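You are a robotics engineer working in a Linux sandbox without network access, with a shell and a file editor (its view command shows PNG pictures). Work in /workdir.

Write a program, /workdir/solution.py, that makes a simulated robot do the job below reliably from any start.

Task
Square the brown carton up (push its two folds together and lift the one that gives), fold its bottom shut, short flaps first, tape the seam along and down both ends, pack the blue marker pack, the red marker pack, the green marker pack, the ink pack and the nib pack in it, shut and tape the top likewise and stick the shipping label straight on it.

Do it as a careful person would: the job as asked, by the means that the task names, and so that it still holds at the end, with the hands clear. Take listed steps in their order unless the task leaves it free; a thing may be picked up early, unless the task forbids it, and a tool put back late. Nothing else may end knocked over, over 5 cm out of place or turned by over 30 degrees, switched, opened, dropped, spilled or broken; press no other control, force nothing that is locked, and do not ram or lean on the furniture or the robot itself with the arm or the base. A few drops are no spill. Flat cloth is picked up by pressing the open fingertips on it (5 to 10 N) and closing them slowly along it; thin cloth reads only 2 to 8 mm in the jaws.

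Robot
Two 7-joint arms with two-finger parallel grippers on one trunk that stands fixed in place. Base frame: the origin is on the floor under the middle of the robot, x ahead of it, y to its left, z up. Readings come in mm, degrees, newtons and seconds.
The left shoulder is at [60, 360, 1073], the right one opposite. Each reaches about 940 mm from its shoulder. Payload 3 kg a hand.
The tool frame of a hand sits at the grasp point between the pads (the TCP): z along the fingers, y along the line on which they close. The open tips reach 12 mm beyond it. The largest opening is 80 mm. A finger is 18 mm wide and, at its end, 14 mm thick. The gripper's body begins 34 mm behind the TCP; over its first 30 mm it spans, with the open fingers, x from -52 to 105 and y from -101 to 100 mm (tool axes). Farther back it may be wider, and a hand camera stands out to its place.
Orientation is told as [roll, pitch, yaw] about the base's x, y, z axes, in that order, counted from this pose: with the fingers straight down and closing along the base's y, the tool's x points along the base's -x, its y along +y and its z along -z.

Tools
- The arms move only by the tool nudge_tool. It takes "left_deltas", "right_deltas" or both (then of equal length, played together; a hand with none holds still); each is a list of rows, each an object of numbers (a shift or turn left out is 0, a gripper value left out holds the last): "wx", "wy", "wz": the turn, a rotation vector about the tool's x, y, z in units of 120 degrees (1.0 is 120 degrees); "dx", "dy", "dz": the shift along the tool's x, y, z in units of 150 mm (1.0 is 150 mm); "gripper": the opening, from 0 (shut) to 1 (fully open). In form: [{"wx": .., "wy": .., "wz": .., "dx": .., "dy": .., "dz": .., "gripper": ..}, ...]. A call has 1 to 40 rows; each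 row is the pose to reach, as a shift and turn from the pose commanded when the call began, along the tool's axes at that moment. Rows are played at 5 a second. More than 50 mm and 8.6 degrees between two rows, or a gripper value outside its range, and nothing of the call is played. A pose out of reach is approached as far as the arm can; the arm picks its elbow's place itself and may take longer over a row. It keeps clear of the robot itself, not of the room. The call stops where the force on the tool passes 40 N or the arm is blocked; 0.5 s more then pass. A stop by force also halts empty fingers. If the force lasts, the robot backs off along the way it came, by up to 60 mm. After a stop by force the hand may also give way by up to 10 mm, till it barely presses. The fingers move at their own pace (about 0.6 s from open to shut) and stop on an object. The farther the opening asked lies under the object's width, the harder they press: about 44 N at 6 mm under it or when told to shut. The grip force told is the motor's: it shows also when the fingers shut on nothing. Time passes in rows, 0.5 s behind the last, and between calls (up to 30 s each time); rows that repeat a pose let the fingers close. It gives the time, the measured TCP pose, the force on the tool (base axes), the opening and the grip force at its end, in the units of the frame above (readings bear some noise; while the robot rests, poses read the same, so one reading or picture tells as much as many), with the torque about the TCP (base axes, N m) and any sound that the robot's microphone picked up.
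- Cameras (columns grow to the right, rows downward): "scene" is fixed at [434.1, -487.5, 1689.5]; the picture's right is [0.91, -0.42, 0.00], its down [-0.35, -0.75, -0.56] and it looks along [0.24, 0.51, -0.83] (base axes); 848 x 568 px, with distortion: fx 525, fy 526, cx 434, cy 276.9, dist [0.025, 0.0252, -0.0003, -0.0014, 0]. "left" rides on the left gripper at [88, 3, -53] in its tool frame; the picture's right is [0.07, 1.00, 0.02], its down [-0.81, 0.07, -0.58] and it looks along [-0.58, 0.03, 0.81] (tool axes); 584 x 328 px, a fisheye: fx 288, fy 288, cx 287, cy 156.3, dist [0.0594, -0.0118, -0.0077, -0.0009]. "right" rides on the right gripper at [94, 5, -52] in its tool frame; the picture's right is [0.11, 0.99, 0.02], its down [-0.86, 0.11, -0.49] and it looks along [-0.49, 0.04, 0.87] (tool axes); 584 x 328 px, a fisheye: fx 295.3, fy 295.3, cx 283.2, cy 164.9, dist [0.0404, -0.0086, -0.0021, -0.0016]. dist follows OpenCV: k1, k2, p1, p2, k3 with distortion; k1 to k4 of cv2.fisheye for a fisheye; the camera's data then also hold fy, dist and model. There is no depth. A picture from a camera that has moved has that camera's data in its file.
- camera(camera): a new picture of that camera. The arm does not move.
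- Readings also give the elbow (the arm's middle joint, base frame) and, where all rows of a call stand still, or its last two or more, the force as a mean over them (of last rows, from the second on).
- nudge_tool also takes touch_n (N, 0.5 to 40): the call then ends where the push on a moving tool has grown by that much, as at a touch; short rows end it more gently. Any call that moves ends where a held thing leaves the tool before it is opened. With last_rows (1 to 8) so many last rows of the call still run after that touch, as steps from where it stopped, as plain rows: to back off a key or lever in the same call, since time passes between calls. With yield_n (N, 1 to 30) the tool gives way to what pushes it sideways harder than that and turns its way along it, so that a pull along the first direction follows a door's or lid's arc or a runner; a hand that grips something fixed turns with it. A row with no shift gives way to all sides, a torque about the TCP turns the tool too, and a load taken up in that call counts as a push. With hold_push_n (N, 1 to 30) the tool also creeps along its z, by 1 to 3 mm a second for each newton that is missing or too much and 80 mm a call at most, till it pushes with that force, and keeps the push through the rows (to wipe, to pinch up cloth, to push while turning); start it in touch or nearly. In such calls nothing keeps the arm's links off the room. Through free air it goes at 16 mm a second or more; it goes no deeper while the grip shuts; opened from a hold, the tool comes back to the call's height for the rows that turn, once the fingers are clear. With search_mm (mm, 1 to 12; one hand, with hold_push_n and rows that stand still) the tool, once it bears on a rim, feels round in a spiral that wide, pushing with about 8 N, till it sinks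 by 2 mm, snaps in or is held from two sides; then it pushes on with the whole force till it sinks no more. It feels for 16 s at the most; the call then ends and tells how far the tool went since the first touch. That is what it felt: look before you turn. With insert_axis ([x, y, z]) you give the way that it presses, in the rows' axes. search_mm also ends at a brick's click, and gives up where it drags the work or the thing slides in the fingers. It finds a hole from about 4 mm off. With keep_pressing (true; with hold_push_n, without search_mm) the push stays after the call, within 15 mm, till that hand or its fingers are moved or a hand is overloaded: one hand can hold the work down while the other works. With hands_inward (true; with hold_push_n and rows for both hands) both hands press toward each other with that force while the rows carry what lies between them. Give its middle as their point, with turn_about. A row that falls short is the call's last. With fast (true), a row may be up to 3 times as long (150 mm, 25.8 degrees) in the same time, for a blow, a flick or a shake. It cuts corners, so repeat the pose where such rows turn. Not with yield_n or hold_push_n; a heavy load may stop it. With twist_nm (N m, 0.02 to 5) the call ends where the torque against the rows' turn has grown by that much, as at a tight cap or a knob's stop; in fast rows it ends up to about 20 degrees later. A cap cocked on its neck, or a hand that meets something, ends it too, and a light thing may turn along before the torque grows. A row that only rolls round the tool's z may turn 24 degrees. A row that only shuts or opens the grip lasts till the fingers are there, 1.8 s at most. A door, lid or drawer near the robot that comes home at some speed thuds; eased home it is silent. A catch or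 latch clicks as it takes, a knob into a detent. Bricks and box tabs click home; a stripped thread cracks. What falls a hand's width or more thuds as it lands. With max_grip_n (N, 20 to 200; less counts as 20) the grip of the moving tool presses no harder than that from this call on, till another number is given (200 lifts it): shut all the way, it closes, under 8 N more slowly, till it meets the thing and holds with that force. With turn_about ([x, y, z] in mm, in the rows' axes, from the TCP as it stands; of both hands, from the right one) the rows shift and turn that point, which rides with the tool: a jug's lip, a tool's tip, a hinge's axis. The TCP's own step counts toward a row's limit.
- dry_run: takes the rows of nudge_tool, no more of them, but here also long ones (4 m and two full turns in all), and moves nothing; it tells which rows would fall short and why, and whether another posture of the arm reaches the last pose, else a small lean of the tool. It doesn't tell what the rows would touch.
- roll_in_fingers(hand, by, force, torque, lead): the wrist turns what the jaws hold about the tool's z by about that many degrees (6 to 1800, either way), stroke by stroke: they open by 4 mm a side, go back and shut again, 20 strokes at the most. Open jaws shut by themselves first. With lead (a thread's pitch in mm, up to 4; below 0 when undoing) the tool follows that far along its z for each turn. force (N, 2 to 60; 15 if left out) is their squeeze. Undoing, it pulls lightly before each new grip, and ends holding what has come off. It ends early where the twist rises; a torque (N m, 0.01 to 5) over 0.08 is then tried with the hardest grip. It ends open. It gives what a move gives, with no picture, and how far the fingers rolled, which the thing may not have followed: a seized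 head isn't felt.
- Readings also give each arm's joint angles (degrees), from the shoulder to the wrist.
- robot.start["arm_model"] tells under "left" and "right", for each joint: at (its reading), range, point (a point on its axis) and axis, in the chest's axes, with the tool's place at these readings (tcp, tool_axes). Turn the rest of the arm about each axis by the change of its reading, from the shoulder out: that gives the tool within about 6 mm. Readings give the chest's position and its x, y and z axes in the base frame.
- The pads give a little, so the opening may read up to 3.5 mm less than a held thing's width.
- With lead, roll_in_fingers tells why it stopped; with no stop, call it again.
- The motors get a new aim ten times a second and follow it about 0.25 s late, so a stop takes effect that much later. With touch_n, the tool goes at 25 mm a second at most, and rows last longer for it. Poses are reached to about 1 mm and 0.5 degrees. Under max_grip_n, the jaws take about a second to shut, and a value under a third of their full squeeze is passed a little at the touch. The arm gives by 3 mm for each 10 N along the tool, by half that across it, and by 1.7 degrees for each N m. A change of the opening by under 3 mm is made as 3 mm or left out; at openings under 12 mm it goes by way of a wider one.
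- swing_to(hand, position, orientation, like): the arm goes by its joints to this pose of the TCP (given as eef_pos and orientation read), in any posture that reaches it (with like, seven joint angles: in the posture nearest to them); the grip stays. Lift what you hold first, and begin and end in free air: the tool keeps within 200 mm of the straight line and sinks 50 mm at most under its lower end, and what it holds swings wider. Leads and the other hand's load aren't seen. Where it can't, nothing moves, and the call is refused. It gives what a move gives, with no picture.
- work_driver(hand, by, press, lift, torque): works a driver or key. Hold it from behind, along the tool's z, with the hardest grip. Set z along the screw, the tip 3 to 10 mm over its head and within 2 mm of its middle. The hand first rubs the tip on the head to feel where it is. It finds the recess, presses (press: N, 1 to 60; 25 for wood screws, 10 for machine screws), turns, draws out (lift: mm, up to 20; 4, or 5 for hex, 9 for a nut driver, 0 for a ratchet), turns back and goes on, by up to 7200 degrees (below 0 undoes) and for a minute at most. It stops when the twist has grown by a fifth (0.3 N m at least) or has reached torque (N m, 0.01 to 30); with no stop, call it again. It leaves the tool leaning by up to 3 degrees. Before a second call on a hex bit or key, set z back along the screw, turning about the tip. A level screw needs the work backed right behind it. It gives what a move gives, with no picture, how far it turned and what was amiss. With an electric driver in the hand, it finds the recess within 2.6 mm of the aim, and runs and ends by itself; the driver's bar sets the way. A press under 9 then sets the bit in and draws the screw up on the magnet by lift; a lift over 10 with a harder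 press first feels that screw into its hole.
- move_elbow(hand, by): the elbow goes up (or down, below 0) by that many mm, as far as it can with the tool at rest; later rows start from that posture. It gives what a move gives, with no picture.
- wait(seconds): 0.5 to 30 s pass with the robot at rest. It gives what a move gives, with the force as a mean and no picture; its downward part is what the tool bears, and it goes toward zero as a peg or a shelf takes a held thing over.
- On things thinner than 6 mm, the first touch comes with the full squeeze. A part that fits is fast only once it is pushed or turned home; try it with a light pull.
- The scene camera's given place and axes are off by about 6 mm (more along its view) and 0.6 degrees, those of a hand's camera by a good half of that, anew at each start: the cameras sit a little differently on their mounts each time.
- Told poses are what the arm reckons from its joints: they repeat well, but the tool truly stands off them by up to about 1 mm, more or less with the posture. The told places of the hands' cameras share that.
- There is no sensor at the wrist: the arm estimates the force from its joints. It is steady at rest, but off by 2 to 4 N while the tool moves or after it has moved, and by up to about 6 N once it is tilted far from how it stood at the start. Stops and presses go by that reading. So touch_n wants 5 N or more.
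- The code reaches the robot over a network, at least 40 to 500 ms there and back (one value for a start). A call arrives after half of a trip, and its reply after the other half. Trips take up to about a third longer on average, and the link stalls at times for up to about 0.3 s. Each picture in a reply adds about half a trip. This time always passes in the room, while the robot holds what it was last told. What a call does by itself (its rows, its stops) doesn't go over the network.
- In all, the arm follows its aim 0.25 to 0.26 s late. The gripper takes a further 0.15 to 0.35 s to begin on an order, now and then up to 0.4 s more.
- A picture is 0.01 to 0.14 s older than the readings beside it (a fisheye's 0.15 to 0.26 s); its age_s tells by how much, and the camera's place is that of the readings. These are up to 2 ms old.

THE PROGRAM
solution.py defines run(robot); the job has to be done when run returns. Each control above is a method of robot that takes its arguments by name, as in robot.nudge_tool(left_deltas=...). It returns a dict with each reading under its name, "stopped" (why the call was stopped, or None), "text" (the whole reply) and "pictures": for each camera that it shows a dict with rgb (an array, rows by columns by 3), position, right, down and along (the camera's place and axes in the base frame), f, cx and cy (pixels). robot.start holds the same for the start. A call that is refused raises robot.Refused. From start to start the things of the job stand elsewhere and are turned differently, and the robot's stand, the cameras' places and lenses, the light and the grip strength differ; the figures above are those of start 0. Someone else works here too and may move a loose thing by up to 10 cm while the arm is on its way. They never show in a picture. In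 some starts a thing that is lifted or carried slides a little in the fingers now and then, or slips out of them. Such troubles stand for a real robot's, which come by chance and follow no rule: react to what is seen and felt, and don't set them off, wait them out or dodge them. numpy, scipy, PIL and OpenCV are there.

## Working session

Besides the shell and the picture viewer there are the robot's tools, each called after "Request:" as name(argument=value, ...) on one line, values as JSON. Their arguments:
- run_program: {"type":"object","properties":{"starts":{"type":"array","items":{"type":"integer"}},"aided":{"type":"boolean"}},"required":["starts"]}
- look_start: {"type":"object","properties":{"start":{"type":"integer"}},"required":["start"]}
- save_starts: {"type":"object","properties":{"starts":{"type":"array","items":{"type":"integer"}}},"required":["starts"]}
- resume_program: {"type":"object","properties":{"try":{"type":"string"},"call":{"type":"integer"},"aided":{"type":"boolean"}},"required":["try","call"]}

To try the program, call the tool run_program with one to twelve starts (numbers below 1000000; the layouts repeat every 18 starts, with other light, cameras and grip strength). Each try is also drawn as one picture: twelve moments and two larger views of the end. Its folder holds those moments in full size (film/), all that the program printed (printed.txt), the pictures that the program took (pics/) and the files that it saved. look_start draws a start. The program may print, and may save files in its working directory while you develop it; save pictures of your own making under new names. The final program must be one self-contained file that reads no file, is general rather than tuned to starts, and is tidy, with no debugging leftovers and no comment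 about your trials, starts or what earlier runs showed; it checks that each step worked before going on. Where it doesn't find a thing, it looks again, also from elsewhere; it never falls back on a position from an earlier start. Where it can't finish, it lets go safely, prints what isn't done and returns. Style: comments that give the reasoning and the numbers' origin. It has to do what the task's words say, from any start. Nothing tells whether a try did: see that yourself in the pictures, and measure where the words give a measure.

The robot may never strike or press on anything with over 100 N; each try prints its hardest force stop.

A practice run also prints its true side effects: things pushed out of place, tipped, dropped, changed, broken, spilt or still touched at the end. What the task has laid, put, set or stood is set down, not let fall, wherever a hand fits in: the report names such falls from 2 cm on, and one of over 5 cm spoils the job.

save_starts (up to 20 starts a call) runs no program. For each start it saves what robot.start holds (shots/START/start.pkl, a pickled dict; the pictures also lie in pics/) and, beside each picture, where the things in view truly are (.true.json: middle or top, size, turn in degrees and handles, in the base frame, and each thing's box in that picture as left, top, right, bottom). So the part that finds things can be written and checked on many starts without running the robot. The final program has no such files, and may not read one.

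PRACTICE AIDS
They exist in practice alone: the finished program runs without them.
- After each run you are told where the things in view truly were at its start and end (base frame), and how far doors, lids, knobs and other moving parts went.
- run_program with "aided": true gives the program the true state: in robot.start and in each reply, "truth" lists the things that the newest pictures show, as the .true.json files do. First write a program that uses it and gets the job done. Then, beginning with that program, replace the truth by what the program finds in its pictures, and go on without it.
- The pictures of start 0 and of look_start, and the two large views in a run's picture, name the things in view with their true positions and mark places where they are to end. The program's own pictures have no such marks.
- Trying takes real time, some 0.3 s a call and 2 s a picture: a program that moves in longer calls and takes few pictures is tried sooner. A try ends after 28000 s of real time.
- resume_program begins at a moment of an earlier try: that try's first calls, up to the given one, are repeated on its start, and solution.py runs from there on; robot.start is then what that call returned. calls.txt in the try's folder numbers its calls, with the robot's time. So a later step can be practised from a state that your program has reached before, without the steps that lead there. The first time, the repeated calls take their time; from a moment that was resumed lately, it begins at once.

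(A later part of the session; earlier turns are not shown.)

Request:
run_program(starts=[242,243,244,245,246,247,248,249,250,251,252,253])

```text
start 242: the program ran to its end; ended at 1408 s after 683 calls; force stops 0; side effects: none; picture: runs/122_start242/film.png
truly, at the start (base frame, mm): marker pack middle [567.0, 442.0, 750.0], turned -90.0 degrees; brown carton inside top [685.0, 209.0, 817.0], turned -95.0 degrees; marker pack middle [650.0, 443.0, 750.0], turned -94.0 degrees; marker pack middle [728.0, 463.0, 750.0], turned -95.0 degrees; ink pack middle [863.0, 496.0, 758.0], turned -85.0 degrees; nib pack middle [883.0, 367.0, 758.0], turned -44.0 degrees; shipping label middle [859.0, -283.0, 814.0], turned -84.0 degrees; brown carton right bottom flap middle [628.0, 28.0, 743.0], turned to -0.0 degrees (shut 90.0, open 0.0); brown carton back bottom flap middle [627.0, 64.0, 750.0], turned to 0.0 degrees (shut 90.0, open 0.0); brown carton right wall middle [713.0, 21.0, 743.0], turned to 2.0 degrees (shut 90.0, open 0.0); brown carton back wall middle [716.0, 56.0, 750.0], turned to 178.0 degrees (shut 90.0, open 0.0); brown carton front bottom flap middle [640.0, 213.0, 740.0], turned to 0.0 degrees (shut 90.0, open 0.0); red tape gun middle [772.0, -168.0, 768.0], turned 19.0 degrees; brown carton right top flap middle [797.0, 13.0, 743.0], turned to -0.0 degrees (shut 90.0, open 0.0); brown carton back top flap middle [804.0, 48.0, 750.0], turned to 0.0 degrees (shut 90.0, open 0.0); brown carton left bottom flap middle [647.0, 248.0, 747.0], turned to 0.0 degrees (shut 90.0, open 0.0)
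truly, at the end (base frame, mm): brown carton middle [660.0, -11.0, 791.0], turned 165.0 degrees; shipping label middle [669.0, 29.0, 844.0], turned -106.0 degrees; brown carton right top flap middle [609.0, 82.0, 838.0], turned to 89.9 degrees (shut 90.0, open 0.0); brown carton right wall middle [572.0, 92.0, 791.0], turned to 89.9 degrees (shut 90.0, open 0.0)
truly, parts that move: brown carton right bottom flap turns from 90 (shut) to 0 (open) degrees: -0 at the start, -0 to 108 on the way, 89.7 at the end; brown carton back bottom flap turns from 90 (shut) to 0 (open) degrees: 0 at the start, -2.2 to 90.3 on the way, 90 at the end; brown carton right wall turns from 90 (shut) to 0 (open) degrees: 2 at the start, 2 to 135 on the way, 89.9 at the end; brown carton back wall turns from 90 (shut) to 0 (open) degrees: 178 at the start, 45 to 178 on the way, 90.1 at the end; brown carton front bottom flap turns from 90 (shut) to 0 (open) degrees: 0 at the start, -1.3 to 90.3 on the way, 90 at the end; brown carton right top flap turns from 90 (shut) to 0 (open) degrees: -0 at the start, -0 to 102.6 on the way, 89.9 at the end; brown carton back top flap turns from 90 (shut) to 0 (open) degrees: 0 at the start, -104.7 to 90.3 on the way, 90.2 at the end; brown carton left bottom flap turns from 90 (shut) to 0 (open) degrees: 0 at the start, 0 to 109 on the way, 89.7 at the end

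start 243: the program ran to its end; ended at 1408 s after 740 calls; force stops 0; side effects: none; picture: runs/122_start243/film.png
truly, at the start (base frame, mm): brown carton middle [740.0, 90.0, 752.0], turned -98.0 degrees; marker pack middle [784.0, 337.0, 761.0], turned 95.0 degrees; brown carton inside top [696.0, 96.0, 828.0], turned -98.0 degrees; marker pack middle [607.0, 333.0, 761.0], turned 88.0 degrees; marker pack middle [701.0, 336.0, 761.0], turned -83.0 degrees; ink pack middle [881.0, 258.0, 770.0], turned -89.0 degrees; nib pack middle [921.0, 356.0, 770.0], turned -112.0 degrees; shipping label middle [777.0, -445.0, 825.0], turned -103.0 degrees; brown carton back bottom flap middle [632.0, -46.0, 761.0], turned to 0.0 degrees (shut 90.0, open 0.0); brown carton left bottom flap middle [660.0, 136.0, 758.0], turned to 0.0 degrees (shut 90.0, open 0.0); brown carton right bottom flap middle [631.0, -82.0, 754.0], turned to -0.0 degrees (shut 90.0, open 0.0); brown carton front bottom flap middle [652.0, 102.0, 752.0], turned to 0.0 degrees (shut 90.0, open 0.0)
truly, at the end (base frame, mm): brown carton middle [650.0, -112.0, 802.0], turned 165.0 degrees; shipping label middle [659.0, -70.0, 855.0], turned -105.0 degrees; brown carton front top flap middle [660.0, -75.0, 853.0], turned to 90.1 degrees (shut 90.0, open 0.0)
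truly, parts that move: brown carton back bottom flap turns from 90 (shut) to 0 (open) degrees: 0 at the start, -2.2 to 90.3 on the way, 90 at the end; brown carton left bottom flap turns from 90 (shut) to 0 (open) degrees: 0 at the start, 0 to 107.9 on the way, 89.7 at the end; brown carton right bottom flap turns from 90 (shut) to 0 (open) degrees: -0 at the start, -0 to 108.5 on the way, 89.7 at the end; brown carton front bottom flap turns from 90 (shut) to 0 (open) degrees: 0 at the start, -0.2 to 90.3 on the way, 90 at the end; brown carton right wall turns from 90 (shut) to 0 (open) degrees: 2 at the start, 2 to 135 on the way, 89.9 at the end; brown carton back wall turns from 90 (shut) to 0 (open) degrees: 178 at the start, 45 to 178 on the way, 90.1 at the end; brown carton left wall turns from 90 (shut) to 0 (open) degrees: 2 at the start, 2 to 135 on the way, 89.9 at the end; brown carton left top flap turns from 90 (shut) to 0 (open) degrees: 0 at the start, -5.9 to 103.6 on the way, 89.9 at the end
packing the ink pack: the arm stopped (stopped in row 6 (left hand): the force on the tool changed by as much as was asked; the commanded pose now lies on the row's line, as far along as the tool got)
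packing the nib pack: the arm stopped (stopped (left hand): the held thing left the tool; the commanded pose is now the measured one)

start 244: the program ran to its end; ended at 1747 s after 950 calls; force stops 0; side effects: none; picture: runs/122_start244/film.png
truly, at the start (base frame, mm): brown carton middle [673.0, 153.0, 732.0], turned -84.0 degrees; marker pack middle [665.0, 398.0, 742.0], turned -103.0 degrees; brown carton inside top [628.0, 149.0, 809.0], turned -84.0 degrees; marker pack middle [765.0, 377.0, 742.0], turned -108.0 degrees; marker pack middle [846.0, 228.0, 742.0], turned -100.0 degrees; ink pack middle [938.0, 300.0, 752.0], turned -54.0 degrees; nib pack middle [903.0, 444.0, 752.0], turned -56.0 degrees; shipping label middle [754.0, -399.0, 806.0], turned -61.0 degrees; brown carton left bottom flap middle [585.0, 180.0, 739.0], turned to 0.0 degrees (shut 90.0, open 0.0); brown carton back bottom flap middle [599.0, -5.0, 741.0], turned to 0.0 degrees (shut 90.0, open 0.0); brown carton left wall middle [669.0, 188.0, 739.0], turned to 2.0 degrees (shut 90.0, open 0.0); brown carton front bottom flap middle [584.0, 144.0, 732.0], turned to 0.0 degrees (shut 90.0, open 0.0); brown carton back wall middle [688.0, 4.0, 741.0], turned to 178.0 degrees (shut 90.0, open 0.0); red tape gun middle [782.0, -206.0, 759.0], turned 2.0 degrees; brown carton back top flap middle [776.0, 13.0, 741.0], turned to 0.0 degrees (shut 90.0, open 0.0); brown carton left top flap middle [754.0, 196.0, 739.0], turned to 0.0 degrees (shut 90.0, open 0.0)
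truly, at the end (base frame, mm): brown carton middle [670.0, -42.0, 783.0], turned 164.0 degrees; shipping label middle [680.0, -1.0, 835.0], turned -107.0 degrees
truly, parts that move: brown carton left bottom flap turns from 90 (shut) to 0 (open) degrees: 0 at the start, 0 to 106.8 on the way, 89.7 at the end; brown carton back bottom flap turns from 90 (shut) to 0 (open) degrees: 0 at the start, -2.3 to 90.3 on the way, 90 at the end; brown carton left wall turns from 90 (shut) to 0 (open) degrees: 2 at the start, 2 to 135 on the way, 89.9 at the end; brown carton front bottom flap turns from 90 (shut) to 0 (open) degrees: 0 at the start, -0.6 to 90.3 on the way, 90 at the end; brown carton back wall turns from 90 (shut) to 0 (open) degrees: 178 at the start, 45 to 178 on the way, 90.1 at the end; brown carton back top flap turns from 90 (shut) to 0 (open) degrees: 0 at the start, -103.8 to 90.3 on the way, 90.2 at the end; brown carton left top flap turns from 90 (shut) to 0 (open) degrees: 0 at the start, -5.7 to 102.9 on the way, 89.9 at the end; brown carton front top flap turns from 90 (shut) to 0 (open) degrees: 0 at the start, -101.3 to 90.3 on the way, 90.2 at the end
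taping the bottom: the tape was not cut
taping the bottom: the arm stopped (stopped in row 6 (right hand): the held thing left the tool; the commanded pose is now the measured one)
packing the ink pack: the arm stopped (stopped in row 5 (left hand): the held thing left the tool; the commanded pose is now the measured one)
taping the top: the arm stopped (stopped in row 24 (right hand): the held thing left the tool; the commanded pose is now the measured one)

start 245: the program ran to its end; ended at 1396 s after 677 calls; force stops 0; side effects: none; picture: runs/122_start245/film.png
truly, at the start (base frame, mm): marker pack middle [566.0, 394.0, 747.0], turned -75.0 degrees; brown carton inside top [676.0, 152.0, 814.0], turned -91.0 degrees; marker pack middle [656.0, 381.0, 747.0], turned -65.0 degrees; marker pack middle [742.0, 391.0, 747.0], turned -65.0 degrees; ink pack middle [817.0, 464.0, 756.0], turned -73.0 degrees; nib pack middle [842.0, 364.0, 756.0], turned -78.0 degrees; shipping label middle [829.0, -339.0, 811.0], turned -86.0 degrees; brown carton back bottom flap middle [629.0, 3.0, 746.0], turned to 0.0 degrees (shut 90.0, open 0.0); brown carton left bottom flap middle [637.0, 188.0, 744.0], turned to 0.0 degrees (shut 90.0, open 0.0); brown carton right bottom flap middle [632.0, -32.0, 740.0], turned to -0.0 degrees (shut 90.0, open 0.0); brown carton front bottom flap middle [632.0, 153.0, 737.0], turned to 0.0 degrees (shut 90.0, open 0.0); brown carton left wall middle [722.0, 186.0, 744.0], turned to 2.0 degrees (shut 90.0, open 0.0); brown carton back wall middle [717.0, 1.0, 746.0], turned to 178.0 degrees (shut 90.0, open 0.0); brown carton right wall middle [717.0, -35.0, 740.0], turned to 2.0 degrees (shut 90.0,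 open 0.0)
truly, at the end (base frame, mm): brown carton middle [660.0, -52.0, 788.0], turned 165.0 degrees; shipping label middle [670.0, -11.0, 841.0], turned -106.0 degrees
truly, parts that move: brown carton back bottom flap turns from 90 (shut) to 0 (open) degrees: 0 at the start, -2.3 to 90.3 on the way, 90 at the end; brown carton left bottom flap turns from 90 (shut) to 0 (open) degrees: 0 at the start, 0 to 108.2 on the way, 89.7 at the end; brown carton right bottom flap turns from 90 (shut) to 0 (open) degrees: -0 at the start, -0 to 107.7 on the way, 89.7 at the end; brown carton front bottom flap turns from 90 (shut) to 0 (open) degrees: 0 at the start, -1.2 to 90.3 on the way, 90 at the end; brown carton left wall turns from 90 (shut) to 0 (open) degrees: 2 at the start, 2 to 135 on the way, 89.9 at the end; brown carton back wall turns from 90 (shut) to 0 (open) degrees: 178 at the start, 45 to 178 on the way, 90.1 at the end; brown carton right wall turns from 90 (shut) to 0 (open) degrees: 2 at the start, 2 to 135 on the way, 89.9 at the end; brown carton left top flap turns from 90 (shut) to 0 (open) degrees: 0 at the start, -5.8 to 102.2 on the way, 89.9 at the end
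packing the nib pack: the arm stopped (stopped in row 8 (left hand): the force on the tool changed by as much as was asked; the commanded pose now lies on the row's line, as far along as the tool got)

start 246: the program ran to its end; ended at 1401 s after 674 calls; force stops 0; side effects: none; picture: runs/122_start246/film.png
truly, at the start (base frame, mm): brown carton middle [661.0, 133.0, 746.0], turned -86.0 degrees; marker pack middle [753.0, 382.0, 756.0], turned 70.0 degrees; brown carton inside top [617.0, 130.0, 823.0], turned -86.0 degrees; marker pack middle [585.0, 426.0, 756.0], turned 69.0 degrees; marker pack middle [672.0, 425.0, 756.0], turned -99.0 degrees; ink pack middle [823.0, 225.0, 765.0], turned -84.0 degrees; nib pack middle [860.0, 462.0, 765.0], turned -77.0 degrees; shipping label middle [772.0, -357.0, 819.0], turned -113.0 degrees; brown carton back bottom flap middle [583.0, -23.0, 755.0], turned to 0.0 degrees (shut 90.0, open 0.0); brown carton back wall middle [672.0, -17.0, 755.0], turned to 178.0 degrees (shut 90.0, open 0.0); brown carton front bottom flap middle [573.0, 127.0, 746.0], turned to 0.0 degrees (shut 90.0, open 0.0); brown carton left bottom flap middle [574.0, 162.0, 753.0], turned to 0.0 degrees (shut 90.0, open 0.0); brown carton left wall middle [659.0, 168.0, 753.0], turned to 2.0 degrees (shut 90.0, open 0.0); brown carton back top flap middle [760.0, -11.0, 755.0], turned to 0.0 degrees (shut 90.0, open 0.0); red tape gun middle [711.0, -193.0, 773.0], turned 6.0 degrees; brown carton front top flap middle [750.0, 139.0, 746.0], turned to 0.0 degrees (shut 90.0, open 0.0)
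truly, at the end (base frame, mm): brown carton middle [651.0, -41.0, 797.0], turned 165.0 degrees; shipping label middle [661.0, 1.0, 849.0], turned -106.0 degrees; brown carton right top flap middle [599.0, 52.0, 844.0], turned to 89.9 degrees (shut 90.0, open 0.0)
truly, parts that move: brown carton back bottom flap turns from 90 (shut) to 0 (open) degrees: 0 at the start, -2.2 to 90.3 on the way, 90.1 at the end; brown carton back wall turns from 90 (shut) to 0 (open) degrees: 178 at the start, 45 to 178 on the way, 90.1 at the end; brown carton front bottom flap turns from 90 (shut) to 0 (open) degrees: 0 at the start, -1.1 to 90.3 on the way, 90 at the end; brown carton left bottom flap turns from 90 (shut) to 0 (open) degrees: 0 at the start, 0 to 108 on the way, 89.7 at the end; brown carton left wall turns from 90 (shut) to 0 (open) degrees: 2 at the start, 2 to 135 on the way, 89.9 at the end; brown carton back top flap turns from 90 (shut) to 0 (open) degrees: 0 at the start, -106.1 to 90.3 on the way, 90.2 at the end; brown carton front top flap turns from 90 (shut) to 0 (open) degrees: 0 at the start, -100.7 to 90.3 on the way, 90.2 at the end; brown carton left top flap turns from 90 (shut) to 0 (open) degrees: 0 at the start, -5.7 to 100.6 on the way, 89.9 at the end

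start 247: the program ran to its end; ended at 1373 s after 706 calls; force stops 0; side effects: none; picture: runs/122_start247/film.png
truly, at the start (base frame, mm): brown carton middle [665.0, 104.0, 733.0], turned -71.0 degrees; marker pack middle [777.0, 362.0, 742.0], turned 91.0 degrees; brown carton inside top [623.0, 90.0, 810.0], turned -71.0 degrees; marker pack middle [700.0, 340.0, 742.0], turned -83.0 degrees; marker pack middle [622.0, 376.0, 742.0], turned 94.0 degrees; ink pack middle [941.0, 374.0, 750.0], turned -127.0 degrees; nib pack middle [845.0, 386.0, 750.0], turned -80.0 degrees; shipping label middle [762.0, -413.0, 807.0], turned -93.0 degrees; brown carton back bottom flap middle [629.0, -66.0, 742.0], turned to 0.0 degrees (shut 90.0, open 0.0); brown carton left bottom flap middle [573.0, 110.0, 740.0], turned to 0.0 degrees (shut 90.0, open 0.0); brown carton back wall middle [713.0, -38.0, 742.0], turned to 178.0 degrees (shut 90.0, open 0.0); brown carton left wall middle [653.0, 138.0, 740.0], turned to 2.0 degrees (shut 90.0, open 0.0); brown carton front bottom flap middle [581.0, 76.0, 733.0], turned to 0.0 degrees (shut 90.0, open 0.0); red tape gun middle [732.0, -240.0, 761.0], turned 41.0 degrees; brown carton left top flap middle [734.0, 165.0, 740.0], turned to 0.0 degrees (shut 90.0, open 0.0); brown carton back top flap middle [797.0, -9.0, 742.0], turned to 0.0 degrees (shut 90.0, open 0.0)
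truly, at the end (base frame, mm): brown carton middle [658.0, -42.0, 784.0], turned 165.0 degrees; marker pack middle [661.0, 4.0, 749.0], turned 151.0 degrees; marker pack middle [687.0, 69.0, 769.0], turned 153.0 degrees; nib pack middle [695.0, -2.0, 778.0], turned -27.0 degrees; shipping label middle [762.0, -413.0, 807.0], turned -93.0 degrees
truly, parts that move: brown carton back bottom flap turns from 90 (shut) to 0 (open) degrees: 0 at the start, -2.3 to 90.1 on the way, 89.9 at the end; brown carton left bottom flap turns from 90 (shut) to 0 (open) degrees: 0 at the start, 0 to 109.5 on the way, 89.7 at the end; brown carton back wall turns from 90 (shut) to 0 (open) degrees: 178 at the start, 45 to 178 on the way, 90.1 at the end; brown carton left wall turns from 90 (shut) to 0 (open) degrees: 2 at the start, 2 to 135 on the way, 89.9 at the end; brown carton front bottom flap turns from 90 (shut) to 0 (open) degrees: 0 at the start, -0.2 to 90.1 on the way, 89.9 at the end; brown carton left top flap turns from 90 (shut) to 0 (open) degrees: 0 at the start, -5.7 to 102.3 on the way, 85.1 at the end; brown carton back top flap turns from 90 (shut) to 0 (open) degrees: 0 at the start, -105.2 to 88.6 on the way, 32.7 at the end; brown carton front top flap turns from 90 (shut) to 0 (open) degrees: 0 at the start, -101.1 to 87.5 on the way, 33.8 at the end
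taping the top: the arm stopped (stopped in row 24 (right hand): the held thing left the tool; the commanded pose is now the measured one)
taping the top: the arm stopped (out of reach)
taping the top: the arm stopped (out of reach)
taping the top: the arm stopped (out of reach)
taping the top: the arm stopped (out of reach)
taping the top: the arm stopped (out of reach)
not done: taping the top, sliding the tape gun to where it lay, laying the label on, pressing the label down, taking the hands away

start 248: the program ran to its end; ended at 1445 s after 692 calls; force stops 0; side effects: none; picture: runs/122_start248/film.png
truly, at the start (base frame, mm): brown carton middle [678.0, 77.0, 734.0], turned -78.0 degrees; marker pack middle [602.0, 330.0, 742.0], turned -88.0 degrees; brown carton inside top [634.0, 68.0, 810.0], turned -78.0 degrees; marker pack middle [686.0, 343.0, 742.0], turned -101.0 degrees; marker pack middle [770.0, 336.0, 742.0], turned -88.0 degrees; ink pack middle [886.0, 407.0, 751.0], turned -91.0 degrees; nib pack middle [883.0, 297.0, 751.0], turned -86.0 degrees; shipping label middle [789.0, -407.0, 807.0], turned -91.0 degrees; brown carton back bottom flap middle [622.0, -88.0, 743.0], turned to 0.0 degrees (shut 90.0, open 0.0); brown carton back wall middle [709.0, -69.0, 743.0], turned to 178.0 degrees (shut 90.0, open 0.0); red tape gun middle [715.0, -269.0, 761.0], turned 10.0 degrees; brown carton back top flap middle [796.0, -51.0, 743.0], turned to 0.0 degrees (shut 90.0, open 0.0); brown carton front bottom flap middle [591.0, 59.0, 734.0], turned to 0.0 degrees (shut 90.0, open 0.0); brown carton left bottom flap middle [587.0, 94.0, 740.0], turned to 0.0 degrees (shut 90.0, open 0.0); brown carton left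 wall middle [670.0, 112.0, 740.0], turned to 2.0 degrees (shut 90.0, open 0.0); brown carton front top flap middle [765.0, 96.0, 734.0], turned to 0.0 degrees (shut 90.0, open 0.0)
truly, at the end (base frame, mm): brown carton middle [646.0, -100.0, 784.0], turned 165.0 degrees; shipping label middle [658.0, -60.0, 837.0], turned -106.0 degrees
truly, parts that move: brown carton back bottom flap turns from 90 (shut) to 0 (open) degrees: 0 at the start, -2.2 to 90.3 on the way, 90 at the end; brown carton back wall turns from 90 (shut) to 0 (open) degrees: 178 at the start, 45 to 178 on the way, 90.2 at the end; brown carton back top flap turns from 90 (shut) to 0 (open) degrees: 0 at the start, -103.1 to 90.3 on the way, 90.2 at the end; brown carton front bottom flap turns from 90 (shut) to 0 (open) degrees: 0 at the start, -1.9 to 90.3 on the way, 90 at the end; brown carton left bottom flap turns from 90 (shut) to 0 (open) degrees: 0 at the start, 0 to 109.1 on the way, 89.7 at the end; brown carton left wall turns from 90 (shut) to 0 (open) degrees: 2 at the start, 2 to 135 on the way, 89.8 at the end; brown carton front top flap turns from 90 (shut) to 0 (open) degrees: 0 at the start, -101.5 to 90.3 on the way, 90.2 at the end; brown carton left top flap turns from 90 (shut) to 0 (open) degrees: 0 at the start, -5.7 to 102.3 on the way, 89.9 at the end

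start 249: the program ran to its end; ended at 1259 s after 678 calls; force stops 0; side effects: none; picture: runs/122_start249/film.png
truly, at the start (base frame, mm): brown carton middle [671.0, -29.0, 736.0], turned -89.0 degrees; marker pack middle [611.0, 265.0, 746.0], turned -92.0 degrees; brown carton inside top [627.0, -29.0, 813.0], turned -89.0 degrees; marker pack middle [695.0, 205.0, 746.0], turned -83.0 degrees; marker pack middle [767.0, 248.0, 746.0], turned -87.0 degrees; ink pack middle [890.0, 299.0, 756.0], turned -84.0 degrees; nib pack middle [872.0, 117.0, 756.0], turned -65.0 degrees; shipping label middle [733.0, -499.0, 810.0], turned -97.0 degrees; brown carton back bottom flap middle [584.0, -180.0, 745.0], turned to 0.0 degrees (shut 90.0, open 0.0); brown carton right bottom flap middle [589.0, -215.0, 739.0], turned to -0.0 degrees (shut 90.0, open 0.0); brown carton back wall middle [673.0, -179.0, 745.0], turned to 178.0 degrees (shut 90.0, open 0.0); brown carton right wall middle [674.0, -214.0, 739.0], turned to 2.0 degrees (shut 90.0, open 0.0); brown carton front bottom flap middle [583.0, -30.0, 736.0], turned to 0.0 degrees (shut 90.0, open 0.0); red tape gun middle [667.0, -356.0, 764.0], turned 0.0 degrees; brown carton left bottom flap middle [586.0, 5.0, 743.0], turned to 0.0 degrees (shut 90.0, open 0.0); brown carton back top flap middle [762.0, -177.0, 745.0], turned to 0.0 degrees (shut 90.0, open 0.0)
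truly, at the end (base frame, mm): brown carton middle [629.0, -161.0, 787.0], turned 165.0 degrees; shipping label middle [638.0, -120.0, 840.0], turned -105.0 degrees; red tape gun middle [675.0, -357.0, 764.0], turned -1.0 degrees; brown carton front top flap middle [639.0, -124.0, 838.0], turned to 90.2 degrees (shut 90.0, open 0.0); brown carton right top flap middle [578.0, -68.0, 834.0], turned to 89.9 degrees (shut 90.0, open 0.0)
truly, parts that move: brown carton back bottom flap turns from 90 (shut) to 0 (open) degrees: 0 at the start, -2.3 to 90.1 on the way, 90 at the end; brown carton right bottom flap turns from 90 (shut) to 0 (open) degrees: -0 at the start, -0 to 108.2 on the way, 89.7 at the end; brown carton back wall turns from 90 (shut) to 0 (open) degrees: 178 at the start, 45 to 178 on the way, 90.1 at the end; brown carton right wall turns from 90 (shut) to 0 (open) degrees: 2 at the start, 2 to 135 on the way, 89.9 at the end; brown carton front bottom flap turns from 90 (shut) to 0 (open) degrees: 0 at the start, -0.2 to 90 on the way, 90 at the end; brown carton left bottom flap turns from 90 (shut) to 0 (open) degrees: 0 at the start, 0 to 107.7 on the way, 89.7 at the end; brown carton back top flap turns from 90 (shut) to 0 (open) degrees: 0 at the start, -105.8 to 90.3 on the way, 90.2 at the end; brown carton left wall turns from 90 (shut) to 0 (open) degrees: 2 at the start, 2 to 135 on the way, 89.9 at the end

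start 250: the program ran to its end; ended at 1596 s after 784 calls; force stops 2, the hardest at 47 N; side effects: none; picture: runs/122_start250/film.png
truly, at the start (base frame, mm): brown carton middle [708.0, 71.0, 745.0], turned -94.0 degrees; marker pack middle [623.0, 334.0, 755.0], turned -76.0 degrees; brown carton inside top [663.0, 74.0, 822.0], turned -94.0 degrees; marker pack middle [702.0, 348.0, 755.0], turned -85.0 degrees; marker pack middle [805.0, 325.0, 755.0], turned -84.0 degrees; ink pack middle [871.0, 333.0, 764.0], turned -82.0 degrees; nib pack middle [890.0, 216.0, 764.0], turned -73.0 degrees; shipping label middle [793.0, -410.0, 819.0], turned -92.0 degrees; brown carton right bottom flap middle [611.0, -108.0, 748.0], turned to -0.0 degrees (shut 90.0, open 0.0); brown carton back bottom flap middle [609.0, -73.0, 754.0], turned to 0.0 degrees (shut 90.0, open 0.0); brown carton back wall middle [698.0, -79.0, 754.0], turned to 178.0 degrees (shut 90.0, open 0.0); red tape gun middle [702.0, -266.0, 773.0], turned 3.0 degrees; brown carton front bottom flap middle [619.0, 77.0, 745.0], turned to 0.0 degrees (shut 90.0, open 0.0); brown carton back top flap middle [787.0, -84.0, 754.0], turned to 0.0 degrees (shut 90.0, open 0.0); brown carton left bottom flap middle [625.0, 111.0, 752.0], turned to 0.0 degrees (shut 90.0, open 0.0); brown carton left wall middle [710.0, 106.0, 752.0], turned to 2.0 degrees (shut 90.0, open 0.0)
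truly, at the end (base frame, mm): brown carton middle [650.0, -99.0, 796.0], turned 164.0 degrees; shipping label middle [662.0, -58.0, 849.0], turned -106.0 degrees; red tape gun middle [701.0, -266.0, 773.0], turned 3.0 degrees
truly, parts that move: brown carton right bottom flap turns from 90 (shut) to 0 (open) degrees: -0 at the start, -0 to 107.5 on the way, 89.7 at the end; brown carton back bottom flap turns from 90 (shut) to 0 (open) degrees: 0 at the start, -2.3 to 90.3 on the way, 90 at the end; brown carton back wall turns from 90 (shut) to 0 (open) degrees: 178 at the start, 45 to 178 on the way, 90.2 at the end; brown carton front bottom flap turns from 90 (shut) to 0 (open) degrees: 0 at the start, -1.9 to 90.3 on the way, 90 at the end; brown carton back top flap turns from 90 (shut) to 0 (open) degrees: 0 at the start, -103.8 to 90.3 on the way, 90.2 at the end; brown carton left bottom flap turns from 90 (shut) to 0 (open) degrees: 0 at the start, 0 to 109.8 on the way, 89.7 at the end; brown carton left wall turns from 90 (shut) to 0 (open) degrees: 2 at the start, 2 to 135 on the way, 89.8 at the end; brown carton left top flap turns from 90 (shut) to 0 (open) degrees: 0 at the start, -5.8 to 102.3 on the way, 89.9 at the end
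packing the red marker pack: the arm stopped (stopped in row 4 (left hand): the held thing left the tool; the commanded pose is now the measured one)
taping the top: the arm stopped (stopped in row 9 (right hand): the force on the tool passed its limit at 47 N (the readings are from after the stop); the commanded pose is now the measured one)

start 251: the program ran to its end; ended at 1509 s after 684 calls; force stops 0; side effects: none; picture: runs/122_start251/film.png
truly, at the start (base frame, mm): brown carton middle [703.0, -10.0, 743.0], turned -85.0 degrees; marker pack middle [619.0, 241.0, 753.0], turned -99.0 degrees; brown carton inside top [658.0, -14.0, 820.0], turned -85.0 degrees; marker pack middle [705.0, 218.0, 753.0], turned -98.0 degrees; marker pack middle [791.0, 224.0, 753.0], turned -91.0 degrees; ink pack middle [903.0, 302.0, 763.0], turned -102.0 degrees; nib pack middle [886.0, 149.0, 763.0], turned -87.0 degrees; shipping label middle [732.0, -498.0, 816.0], turned -97.0 degrees; red tape gun middle [668.0, -348.0, 770.0], turned 6.0 degrees; brown carton right bottom flap middle [635.0, -202.0, 745.0], turned to -0.0 degrees (shut 90.0, open 0.0); brown carton back bottom flap middle [628.0, -167.0, 752.0], turned to 0.0 degrees (shut 90.0, open 0.0); brown carton back wall middle [716.0, -159.0, 752.0], turned to 178.0 degrees (shut 90.0, open 0.0); brown carton back top flap middle [805.0, -151.0, 752.0], turned to 0.0 degrees (shut 90.0, open 0.0); label feeder middle [758.0, -501.0, 779.0], turned -97.0 degrees; brown carton front bottom flap middle [614.0, -18.0, 743.0], turned to 0.0 degrees (shut 90.0, open 0.0); brown carton left bottom flap middle [615.0, 17.0, 749.0], turned to 0.0 degrees (shut 90.0, open 0.0)
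truly, at the end (base frame, mm): brown carton middle [630.0, -161.0, 794.0], turned 165.0 degrees; shipping label middle [642.0, -120.0, 846.0], turned -106.0 degrees; red tape gun middle [674.0, -347.0, 770.0], turned 6.0 degrees; brown carton front top flap middle [640.0, -124.0, 844.0], turned to 90.2 degrees (shut 90.0, open 0.0); brown carton right top flap middle [580.0, -67.0, 840.0], turned to 89.9 degrees (shut 90.0, open 0.0); label feeder middle [758.0, -501.0, 779.0], turned -97.0 degrees
truly, parts that move: brown carton right bottom flap turns from 90 (shut) to 0 (open) degrees: -0 at the start, -0 to 107.7 on the way, 89.7 at the end; brown carton back bottom flap turns from 90 (shut) to 0 (open) degrees: 0 at the start, -2.3 to 90.2 on the way, 90 at the end; brown carton back wall turns from 90 (shut) to 0 (open) degrees: 178 at the start, 45 to 178 on the way, 90.1 at the end; brown carton back top flap turns from 90 (shut) to 0 (open) degrees: 0 at the start, -102.8 to 90.3 on the way, 90.2 at the end; brown carton front bottom flap turns from 90 (shut) to 0 (open) degrees: 0 at the start, -1.5 to 90 on the way, 90 at the end; brown carton left bottom flap turns from 90 (shut) to 0 (open) degrees: 0 at the start, 0 to 107.5 on the way, 89.7 at the end; brown carton left wall turns from 90 (shut) to 0 (open) degrees: 2 at the start, 2 to 135 on the way, 89.9 at the end; brown carton left top flap turns from 90 (shut) to 0 (open) degrees: 0 at the start, -5.8 to 102.4 on the way, 89.9 at the end
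packing the ink pack: the arm stopped (stopped in row 5 (left hand): the held thing left the tool; the commanded pose is now the measured one)

start 252: the program ran to its end; ended at 1446 s after 701 calls; force stops 0; side effects: none; picture: runs/122_start252/film.png
truly, at the start (base frame, mm): brown carton middle [667.0, 127.0, 743.0], turned -62.0 degrees; marker pack middle [638.0, 406.0, 752.0], turned -70.0 degrees; brown carton inside top [628.0, 106.0, 820.0], turned -62.0 degrees; marker pack middle [549.0, 363.0, 752.0], turned -93.0 degrees; marker pack middle [722.0, 403.0, 752.0], turned -70.0 degrees; ink pack middle [799.0, 436.0, 761.0], turned -86.0 degrees; nib pack middle [852.0, 363.0, 761.0], turned -100.0 degrees; shipping label middle [788.0, -369.0, 817.0], turned -114.0 degrees; brown carton left top flap middle [725.0, 198.0, 750.0], turned to 0.0 degrees (shut 90.0, open 0.0); brown carton left wall middle [651.0, 158.0, 750.0], turned to 2.0 degrees (shut 90.0, open 0.0); brown carton front bottom flap middle [589.0, 85.0, 743.0], turned to 0.0 degrees (shut 90.0, open 0.0); brown carton left bottom flap middle [576.0, 118.0, 750.0], turned to 0.0 degrees (shut 90.0, open 0.0); brown carton back bottom flap middle [660.0, -47.0, 752.0], turned to 0.0 degrees (shut 90.0, open 0.0); brown carton front top flap middle [746.0, 169.0, 743.0], turned to 0.0 degrees (shut 90.0, open 0.0); brown carton right bottom flap middle [680.0, -76.0, 746.0], turned to -0.0 degrees (shut 90.0, open 0.0)
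truly, at the end (base frame, mm): brown carton middle [648.0, -51.0, 794.0], turned 165.0 degrees; shipping label middle [658.0, -9.0, 846.0], turned -106.0 degrees
truly, parts that move: brown carton left top flap turns from 90 (shut) to 0 (open) degrees: 0 at the start, -5.7 to 103.3 on the way, 89.9 at the end; brown carton left wall turns from 90 (shut) to 0 (open) degrees: 2 at the start, 2 to 135 on the way, 89.9 at the end; brown carton front bottom flap turns from 90 (shut) to 0 (open) degrees: 0 at the start, -1 to 90.3 on the way, 90 at the end; brown carton left bottom flap turns from 90 (shut) to 0 (open) degrees: 0 at the start, 0 to 107.6 on the way, 89.7 at the end; brown carton back bottom flap turns from 90 (shut) to 0 (open) degrees: 0 at the start, -2.3 to 90.3 on the way, 90 at the end; brown carton front top flap turns from 90 (shut) to 0 (open) degrees: 0 at the start, -101.4 to 90.3 on the way, 90.2 at the end; brown carton right bottom flap turns from 90 (shut) to 0 (open) degrees: -0 at the start, -0 to 107.7 on the way, 89.7 at the end; brown carton back wall turns from 90 (shut) to 0 (open) degrees: 178 at the start, 45 to 178 on the way, 90.1 at the end
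packing the red marker pack: the fingers missed the red marker pack

start 253: the program ran to its end; ended at 1390 s after 709 calls; force stops 0; side effects: none; picture: runs/122_start253/film.png
truly, at the start (base frame, mm): brown carton middle [686.0, 24.0, 740.0], turned -105.0 degrees; marker pack middle [773.0, 241.0, 749.0], turned -73.0 degrees; brown carton inside top [643.0, 36.0, 816.0], turned -105.0 degrees; marker pack middle [596.0, 239.0, 749.0], turned -88.0 degrees; marker pack middle [694.0, 231.0, 749.0], turned -78.0 degrees; ink pack middle [849.0, 294.0, 757.0], turned -80.0 degrees; nib pack middle [858.0, 188.0, 757.0], turned -76.0 degrees; shipping label middle [806.0, -481.0, 813.0], turned -89.0 degrees; brown carton right bottom flap middle [555.0, -132.0, 742.0], turned to -0.0 degrees (shut 90.0, open 0.0); brown carton back bottom flap middle [560.0, -97.0, 749.0], turned to 0.0 degrees (shut 90.0, open 0.0); brown carton back wall middle [646.0, -121.0, 749.0], turned to 178.0 degrees (shut 90.0, open 0.0); brown carton back top flap middle [732.0, -144.0, 749.0], turned to 0.0 degrees (shut 90.0, open 0.0); red tape gun middle [746.0, -336.0, 767.0], turned 27.0 degrees; brown carton front bottom flap middle [600.0, 47.0, 740.0], turned to 0.0 degrees (shut 90.0, open 0.0); brown carton left bottom flap middle [613.0, 80.0, 746.0], turned to 0.0 degrees (shut 90.0, open 0.0); brown carton left wall middle [695.0, 58.0, 746.0], turned to 2.0 degrees (shut 90.0, open 0.0)
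truly, at the end (base frame, mm): brown carton middle [649.0, -130.0, 790.0], turned 165.0 degrees; shipping label middle [659.0, -90.0, 843.0], turned -106.0 degrees; brown carton front top flap middle [659.0, -93.0, 841.0], turned to 90.2 degrees (shut 90.0, open 0.0)
truly, parts that move: brown carton right bottom flap turns from 90 (shut) to 0 (open) degrees: -0 at the start, -0 to 108.1 on the way, 89.7 at the end; brown carton back bottom flap turns from 90 (shut) to 0 (open) degrees: 0 at the start, -2.4 to 90.3 on the way, 90 at the end; brown carton back wall turns from 90 (shut) to 0 (open) degrees: 178 at the start, 45 to 178 on the way, 90.1 at the end; brown carton back top flap turns from 90 (shut) to 0 (open) degrees: 0 at the start, -103.5 to 90.3 on the way, 90.2 at the end; brown carton front bottom flap turns from 90 (shut) to 0 (open) degrees: 0 at the start, -1.3 to 90.2 on the way, 90 at the end; brown carton left bottom flap turns from 90 (shut) to 0 (open) degrees: 0 at the start, 0 to 108.5 on the way, 89.7 at the end; brown carton left wall turns from 90 (shut) to 0 (open) degrees: 2 at the start, 2 to 135 on the way, 89.9 at the end; brown carton right wall turns from 90 (shut) to 0 (open) degrees: 2 at the start, 2 to 89.9 on the way, 89.9 at the end
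```

```bash
cd /workdir; ls runs/122_start247/pics/*.png | sed 's/.*\///' | sort -n | tail -40 | tr '\n' ' '; sed -n '600,650p' runs/122_start247/calls.txt | tr '\n' ';'; sed -n 60,135p dev/src/40_poses.py
```

```text
542_left.png 545_left.png 548_left.png 565_left.png 569_left.png 570_right.png 581_left.png 582_right.png 611_left.png 612_right.png 617_left.png 618_right.png 631_left.png 632_right.png 637_right.png 640_right.png 655_left.png 656_right.png 661_right.png 664_right.png 667_right.png 670_right.png 673_right.png 676_right.png 688_left.png 689_right.png 694_right.png 697_right.png 708_left.png 709_right.png 714_right.png 717_right.png 729_left.png 730_right.png 735_right.png 738_right.png 749_left.png 750_right.png 755_right.png 759_right.png 600 1176.5 s swing_to;601 1177.5 s nudge_tool;602 1179.1 s swing_to;603 1180.8 s nudge_tool;604 1180.9 s camera;605 1183.5 s swing_to;606 1185.2 s nudge_tool;607 1185.3 s camera;608 1190.3 s swing_to;609 1191.9 s nudge_tool;610 1192.1 s camera;611 1194.7 s swing_to;612 1196.4 s nudge_tool;613 1196.5 s camera;614 1201.3 s swing_to;615 1202.9 s nudge_tool;616 1203.1 s camera;617 1205.7 s swing_to;618 1207.4 s nudge_tool;619 1207.5 s camera;620 1214.7 s swing_to;621 1216.6 s nudge_tool;622 1218.4 s nudge_tool;623 1219.7 s nudge_tool;624 1220.8 s nudge_tool;625 1225.3 s swing_to;626 1227.0 s nudge_tool;627 1229.8 s swing_to;628 1232.0 s swing_to;629 1234.4 s nudge_tool;630 1234.5 s camera;631 1234.8 s camera;632 1237.2 s swing_to;633 1239.0 s nudge_tool;634 1241.4 s swing_to;635 1243.0 s nudge_tool;636 1243.2 s camera;637 1245.8 s swing_to;638 1247.5 s nudge_tool;639 1247.6 s camera;640 1252.7 s swing_to;641 1254.4 s nudge_tool;642 1256.1 s nudge_tool;643 1257.1 s nudge_tool;644 1258.3 s nudge_tool;645 1261.7 s swing_to;646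 1263.2 s nudge_tool;647 1265.9 s swing_to;648 1267.5 s swing_to;649 1269.1 s nudge_tool;650 1269.3 s camera;    return [at(end * (HALF_L - inward), -30, hinge - CARD + up) @ ry(end * lean) @ rz(90) @ DOWN @ at(z=-12)
            for inward, up, lean in stages]


def hold_shorts(hinge, tilt=0.0, out=54.0, up=1.0):
    """The open hand on both short flaps. Tilted, its far finger is down and the near one still up."""
    return at(out, -40, hinge - CARD + up) @ ry(tilt) @ rz(90) @ DOWN @ at(0, 54, -12)


# The flaps' tips are farther apart than the fingers open, so the far finger takes its flap down first.
# Each stage: the arguments of hold_shorts, which keep that finger on the flap's arc.
HOLD_SHORTS = [(25, 68, 50), (25, 56, 30), (25, 41, 8), (18, 43, 6), (10, 49, 4), (0, 54, 1)]


def press_long(hinge, side, angle):
    """Both tips of the open hand on a long flap, 58 mm from its hinge."""
    tip = apply(at(15, side * HALF_W, hinge) @ rx(side * angle), (0, side * CARD / 2, 58))
    return at(*tip) @ at(0, 5 * side) @ rz(90) @ DOWN @ at(z=-12)


def straddle(hinge, up):
    """A finger on each long flap at the near end, leaning out of the tape gun's way."""
    return at(-80, 0, hinge + up) @ ry(-25) @ DOWN


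def hold_top(hinge):
    """Shut fingers on the back long flap, leaning out of the tape gun's way."""
    return at(20, 48, hinge + 14) @ rx(-20) @ DOWN


# The gun is taken at the front of its handle, near its weight; farther back it swivels in the fingers.
GUN_GRIP = at(-43, -17, 31) @ ry(-8) @ DOWN


def gun_rise(gun):
    """The gun is stood up on its nose, which the table bears, so that it hangs straight when it is
    lifted. That takes the wrist outward, so the nose is drawn back meanwhile, but only as far as
    the arm needs: near the table's edge, a gun that slipped would fall to the floor."""
    def pose(tilt, back, up):
        return gun @ at(145 - back * tilt / 55, -50, up) @ ry(tilt) @ at(-145, 50) @ GUN_GRIP

    back = next((back for back in range(0, 240, 10) if spare_reach('right', pose(55, back, 100)) > 15), 240)
    return [pose(tilt, back, tilt / 15) for tilt in range(0, 46, 5)] + [pose(55, back, 100)]


ROLLER_AT_END = HALF_L + CARD / 2 + 12  # the middle of the roller when it touches an end wall


def roller(along, height, lean):
    """The hand that holds the gun nose down with the middle of its roller at this point of the seam."""
    return at(along, 0, height) @ ry(lean + 90) @ rx(90) @ at(-141.5, 50.5, -29) @ GUN_GRIP


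# Beside the carton's far end. The gun keeps a slant, so that it would fall on its proper side.
GUN_ASIDE = at(0, -220) @ roller(ROLLER_AT_END + 20, 115, 0) @ ry(-18)


def on_edge(gun):
    return abs(gun[2, 2]) < 0.5


def gun_hold(gun, point, higher=0, heading=0):
    """The upright hand at this point of the gun, however that rests."""
    return at(*apply(gun, point)) @ at(z=higher) @ rz(yaw(gun) + heading) @ DOWN


def hanging_way(gun, heading=0):
    """Held at the very end of its handle, 280 mm from the nose, the gun swivels under the upright palm
    as that is raised round the nose."""
    return [gun_hold(gun, (150 - 280 * cos(tilt), -17, 29), 280 * sin(tilt), heading) for tilt in range(0, 71, 10)]


# The palm is wider than the carton and stops on its rim, with the TCP this high over the table.
DEEPEST = HINGE_TOP + 4 - 34

# Blue and red lie side by side, green on blue, ink and nibs on red. For each pack: how far from its
```

View /workdir/runs/122_start247/film.png

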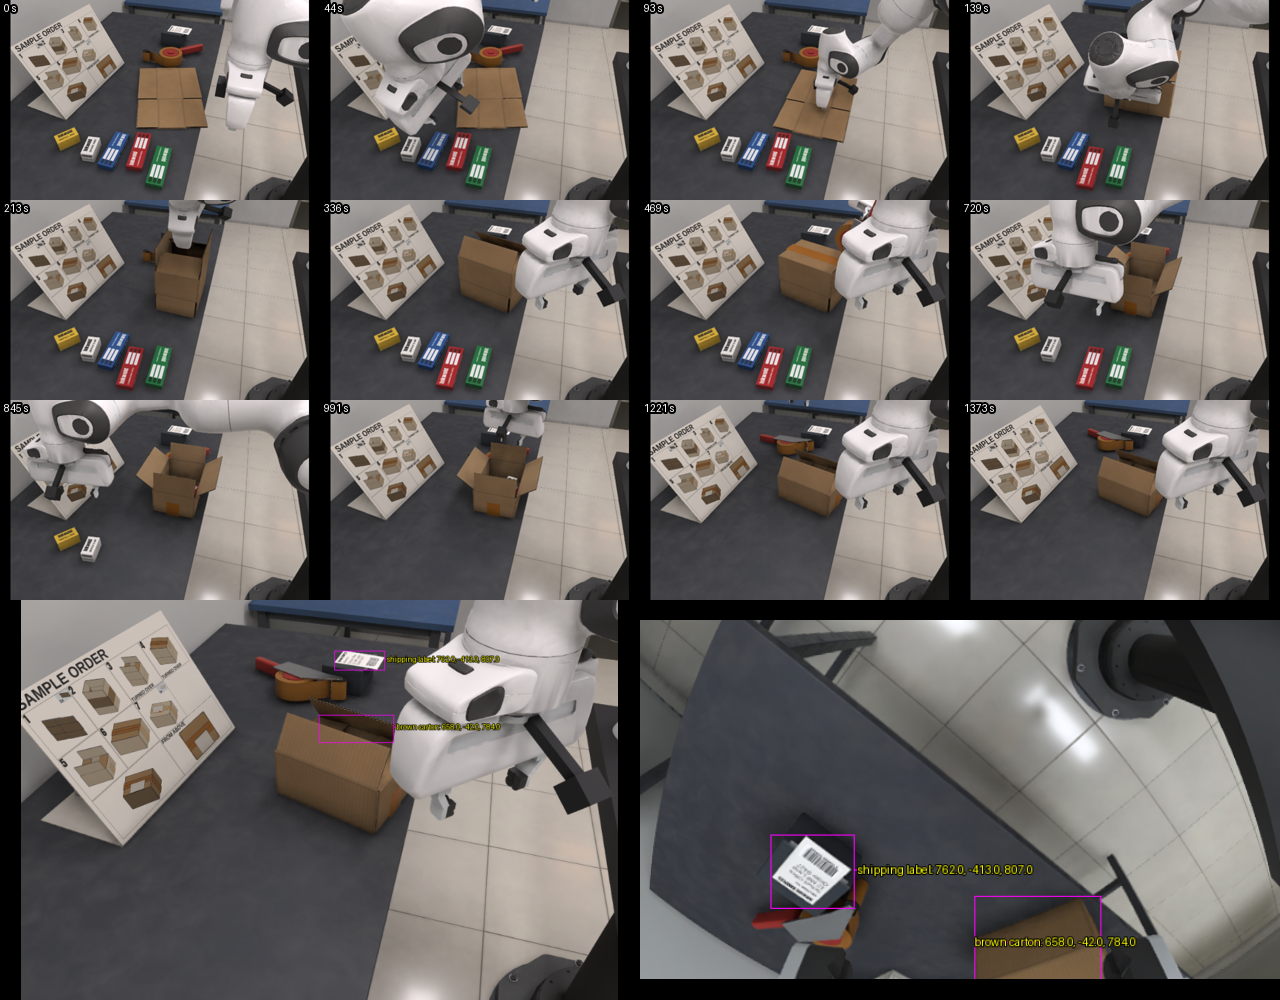

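Request:
save_starts(starts=[242,243,244,245,246,247,248,249,250,251,252,253])

```text
shots/242: start.pkl, pics/000_scene.true.json, pics/000_right.true.json, pics/000_left.true.json
shots/243: start.pkl, pics/000_scene.true.json, pics/000_right.true.json, pics/000_left.true.json
shots/244: start.pkl, pics/000_scene.true.json, pics/000_right.true.json, pics/000_left.true.json
shots/245: start.pkl, pics/000_scene.true.json, pics/000_right.true.json, pics/000_left.true.json
shots/246: start.pkl, pics/000_scene.true.json, pics/000_right.true.json, pics/000_left.true.json
shots/247: start.pkl, pics/000_scene.true.json, pics/000_right.true.json, pics/000_left.true.json
shots/248: start.pkl, pics/000_scene.true.json, pics/000_right.true.json, pics/000_left.true.json
shots/249: start.pkl, pics/000_scene.true.json, pics/000_right.true.json, pics/000_left.true.json
shots/250: start.pkl, pics/000_scene.true.json, pics/000_right.true.json, pics/000_left.true.json
shots/251: start.pkl, pics/000_scene.true.json, pics/000_right.true.json, pics/000_left.true.json
shots/252: start.pkl, pics/000_scene.true.json, pics/000_right.true.json, pics/000_left.true.json
shots/253: start.pkl, pics/000_scene.true.json, pics/000_right.true.json, pics/000_left.true.json
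```

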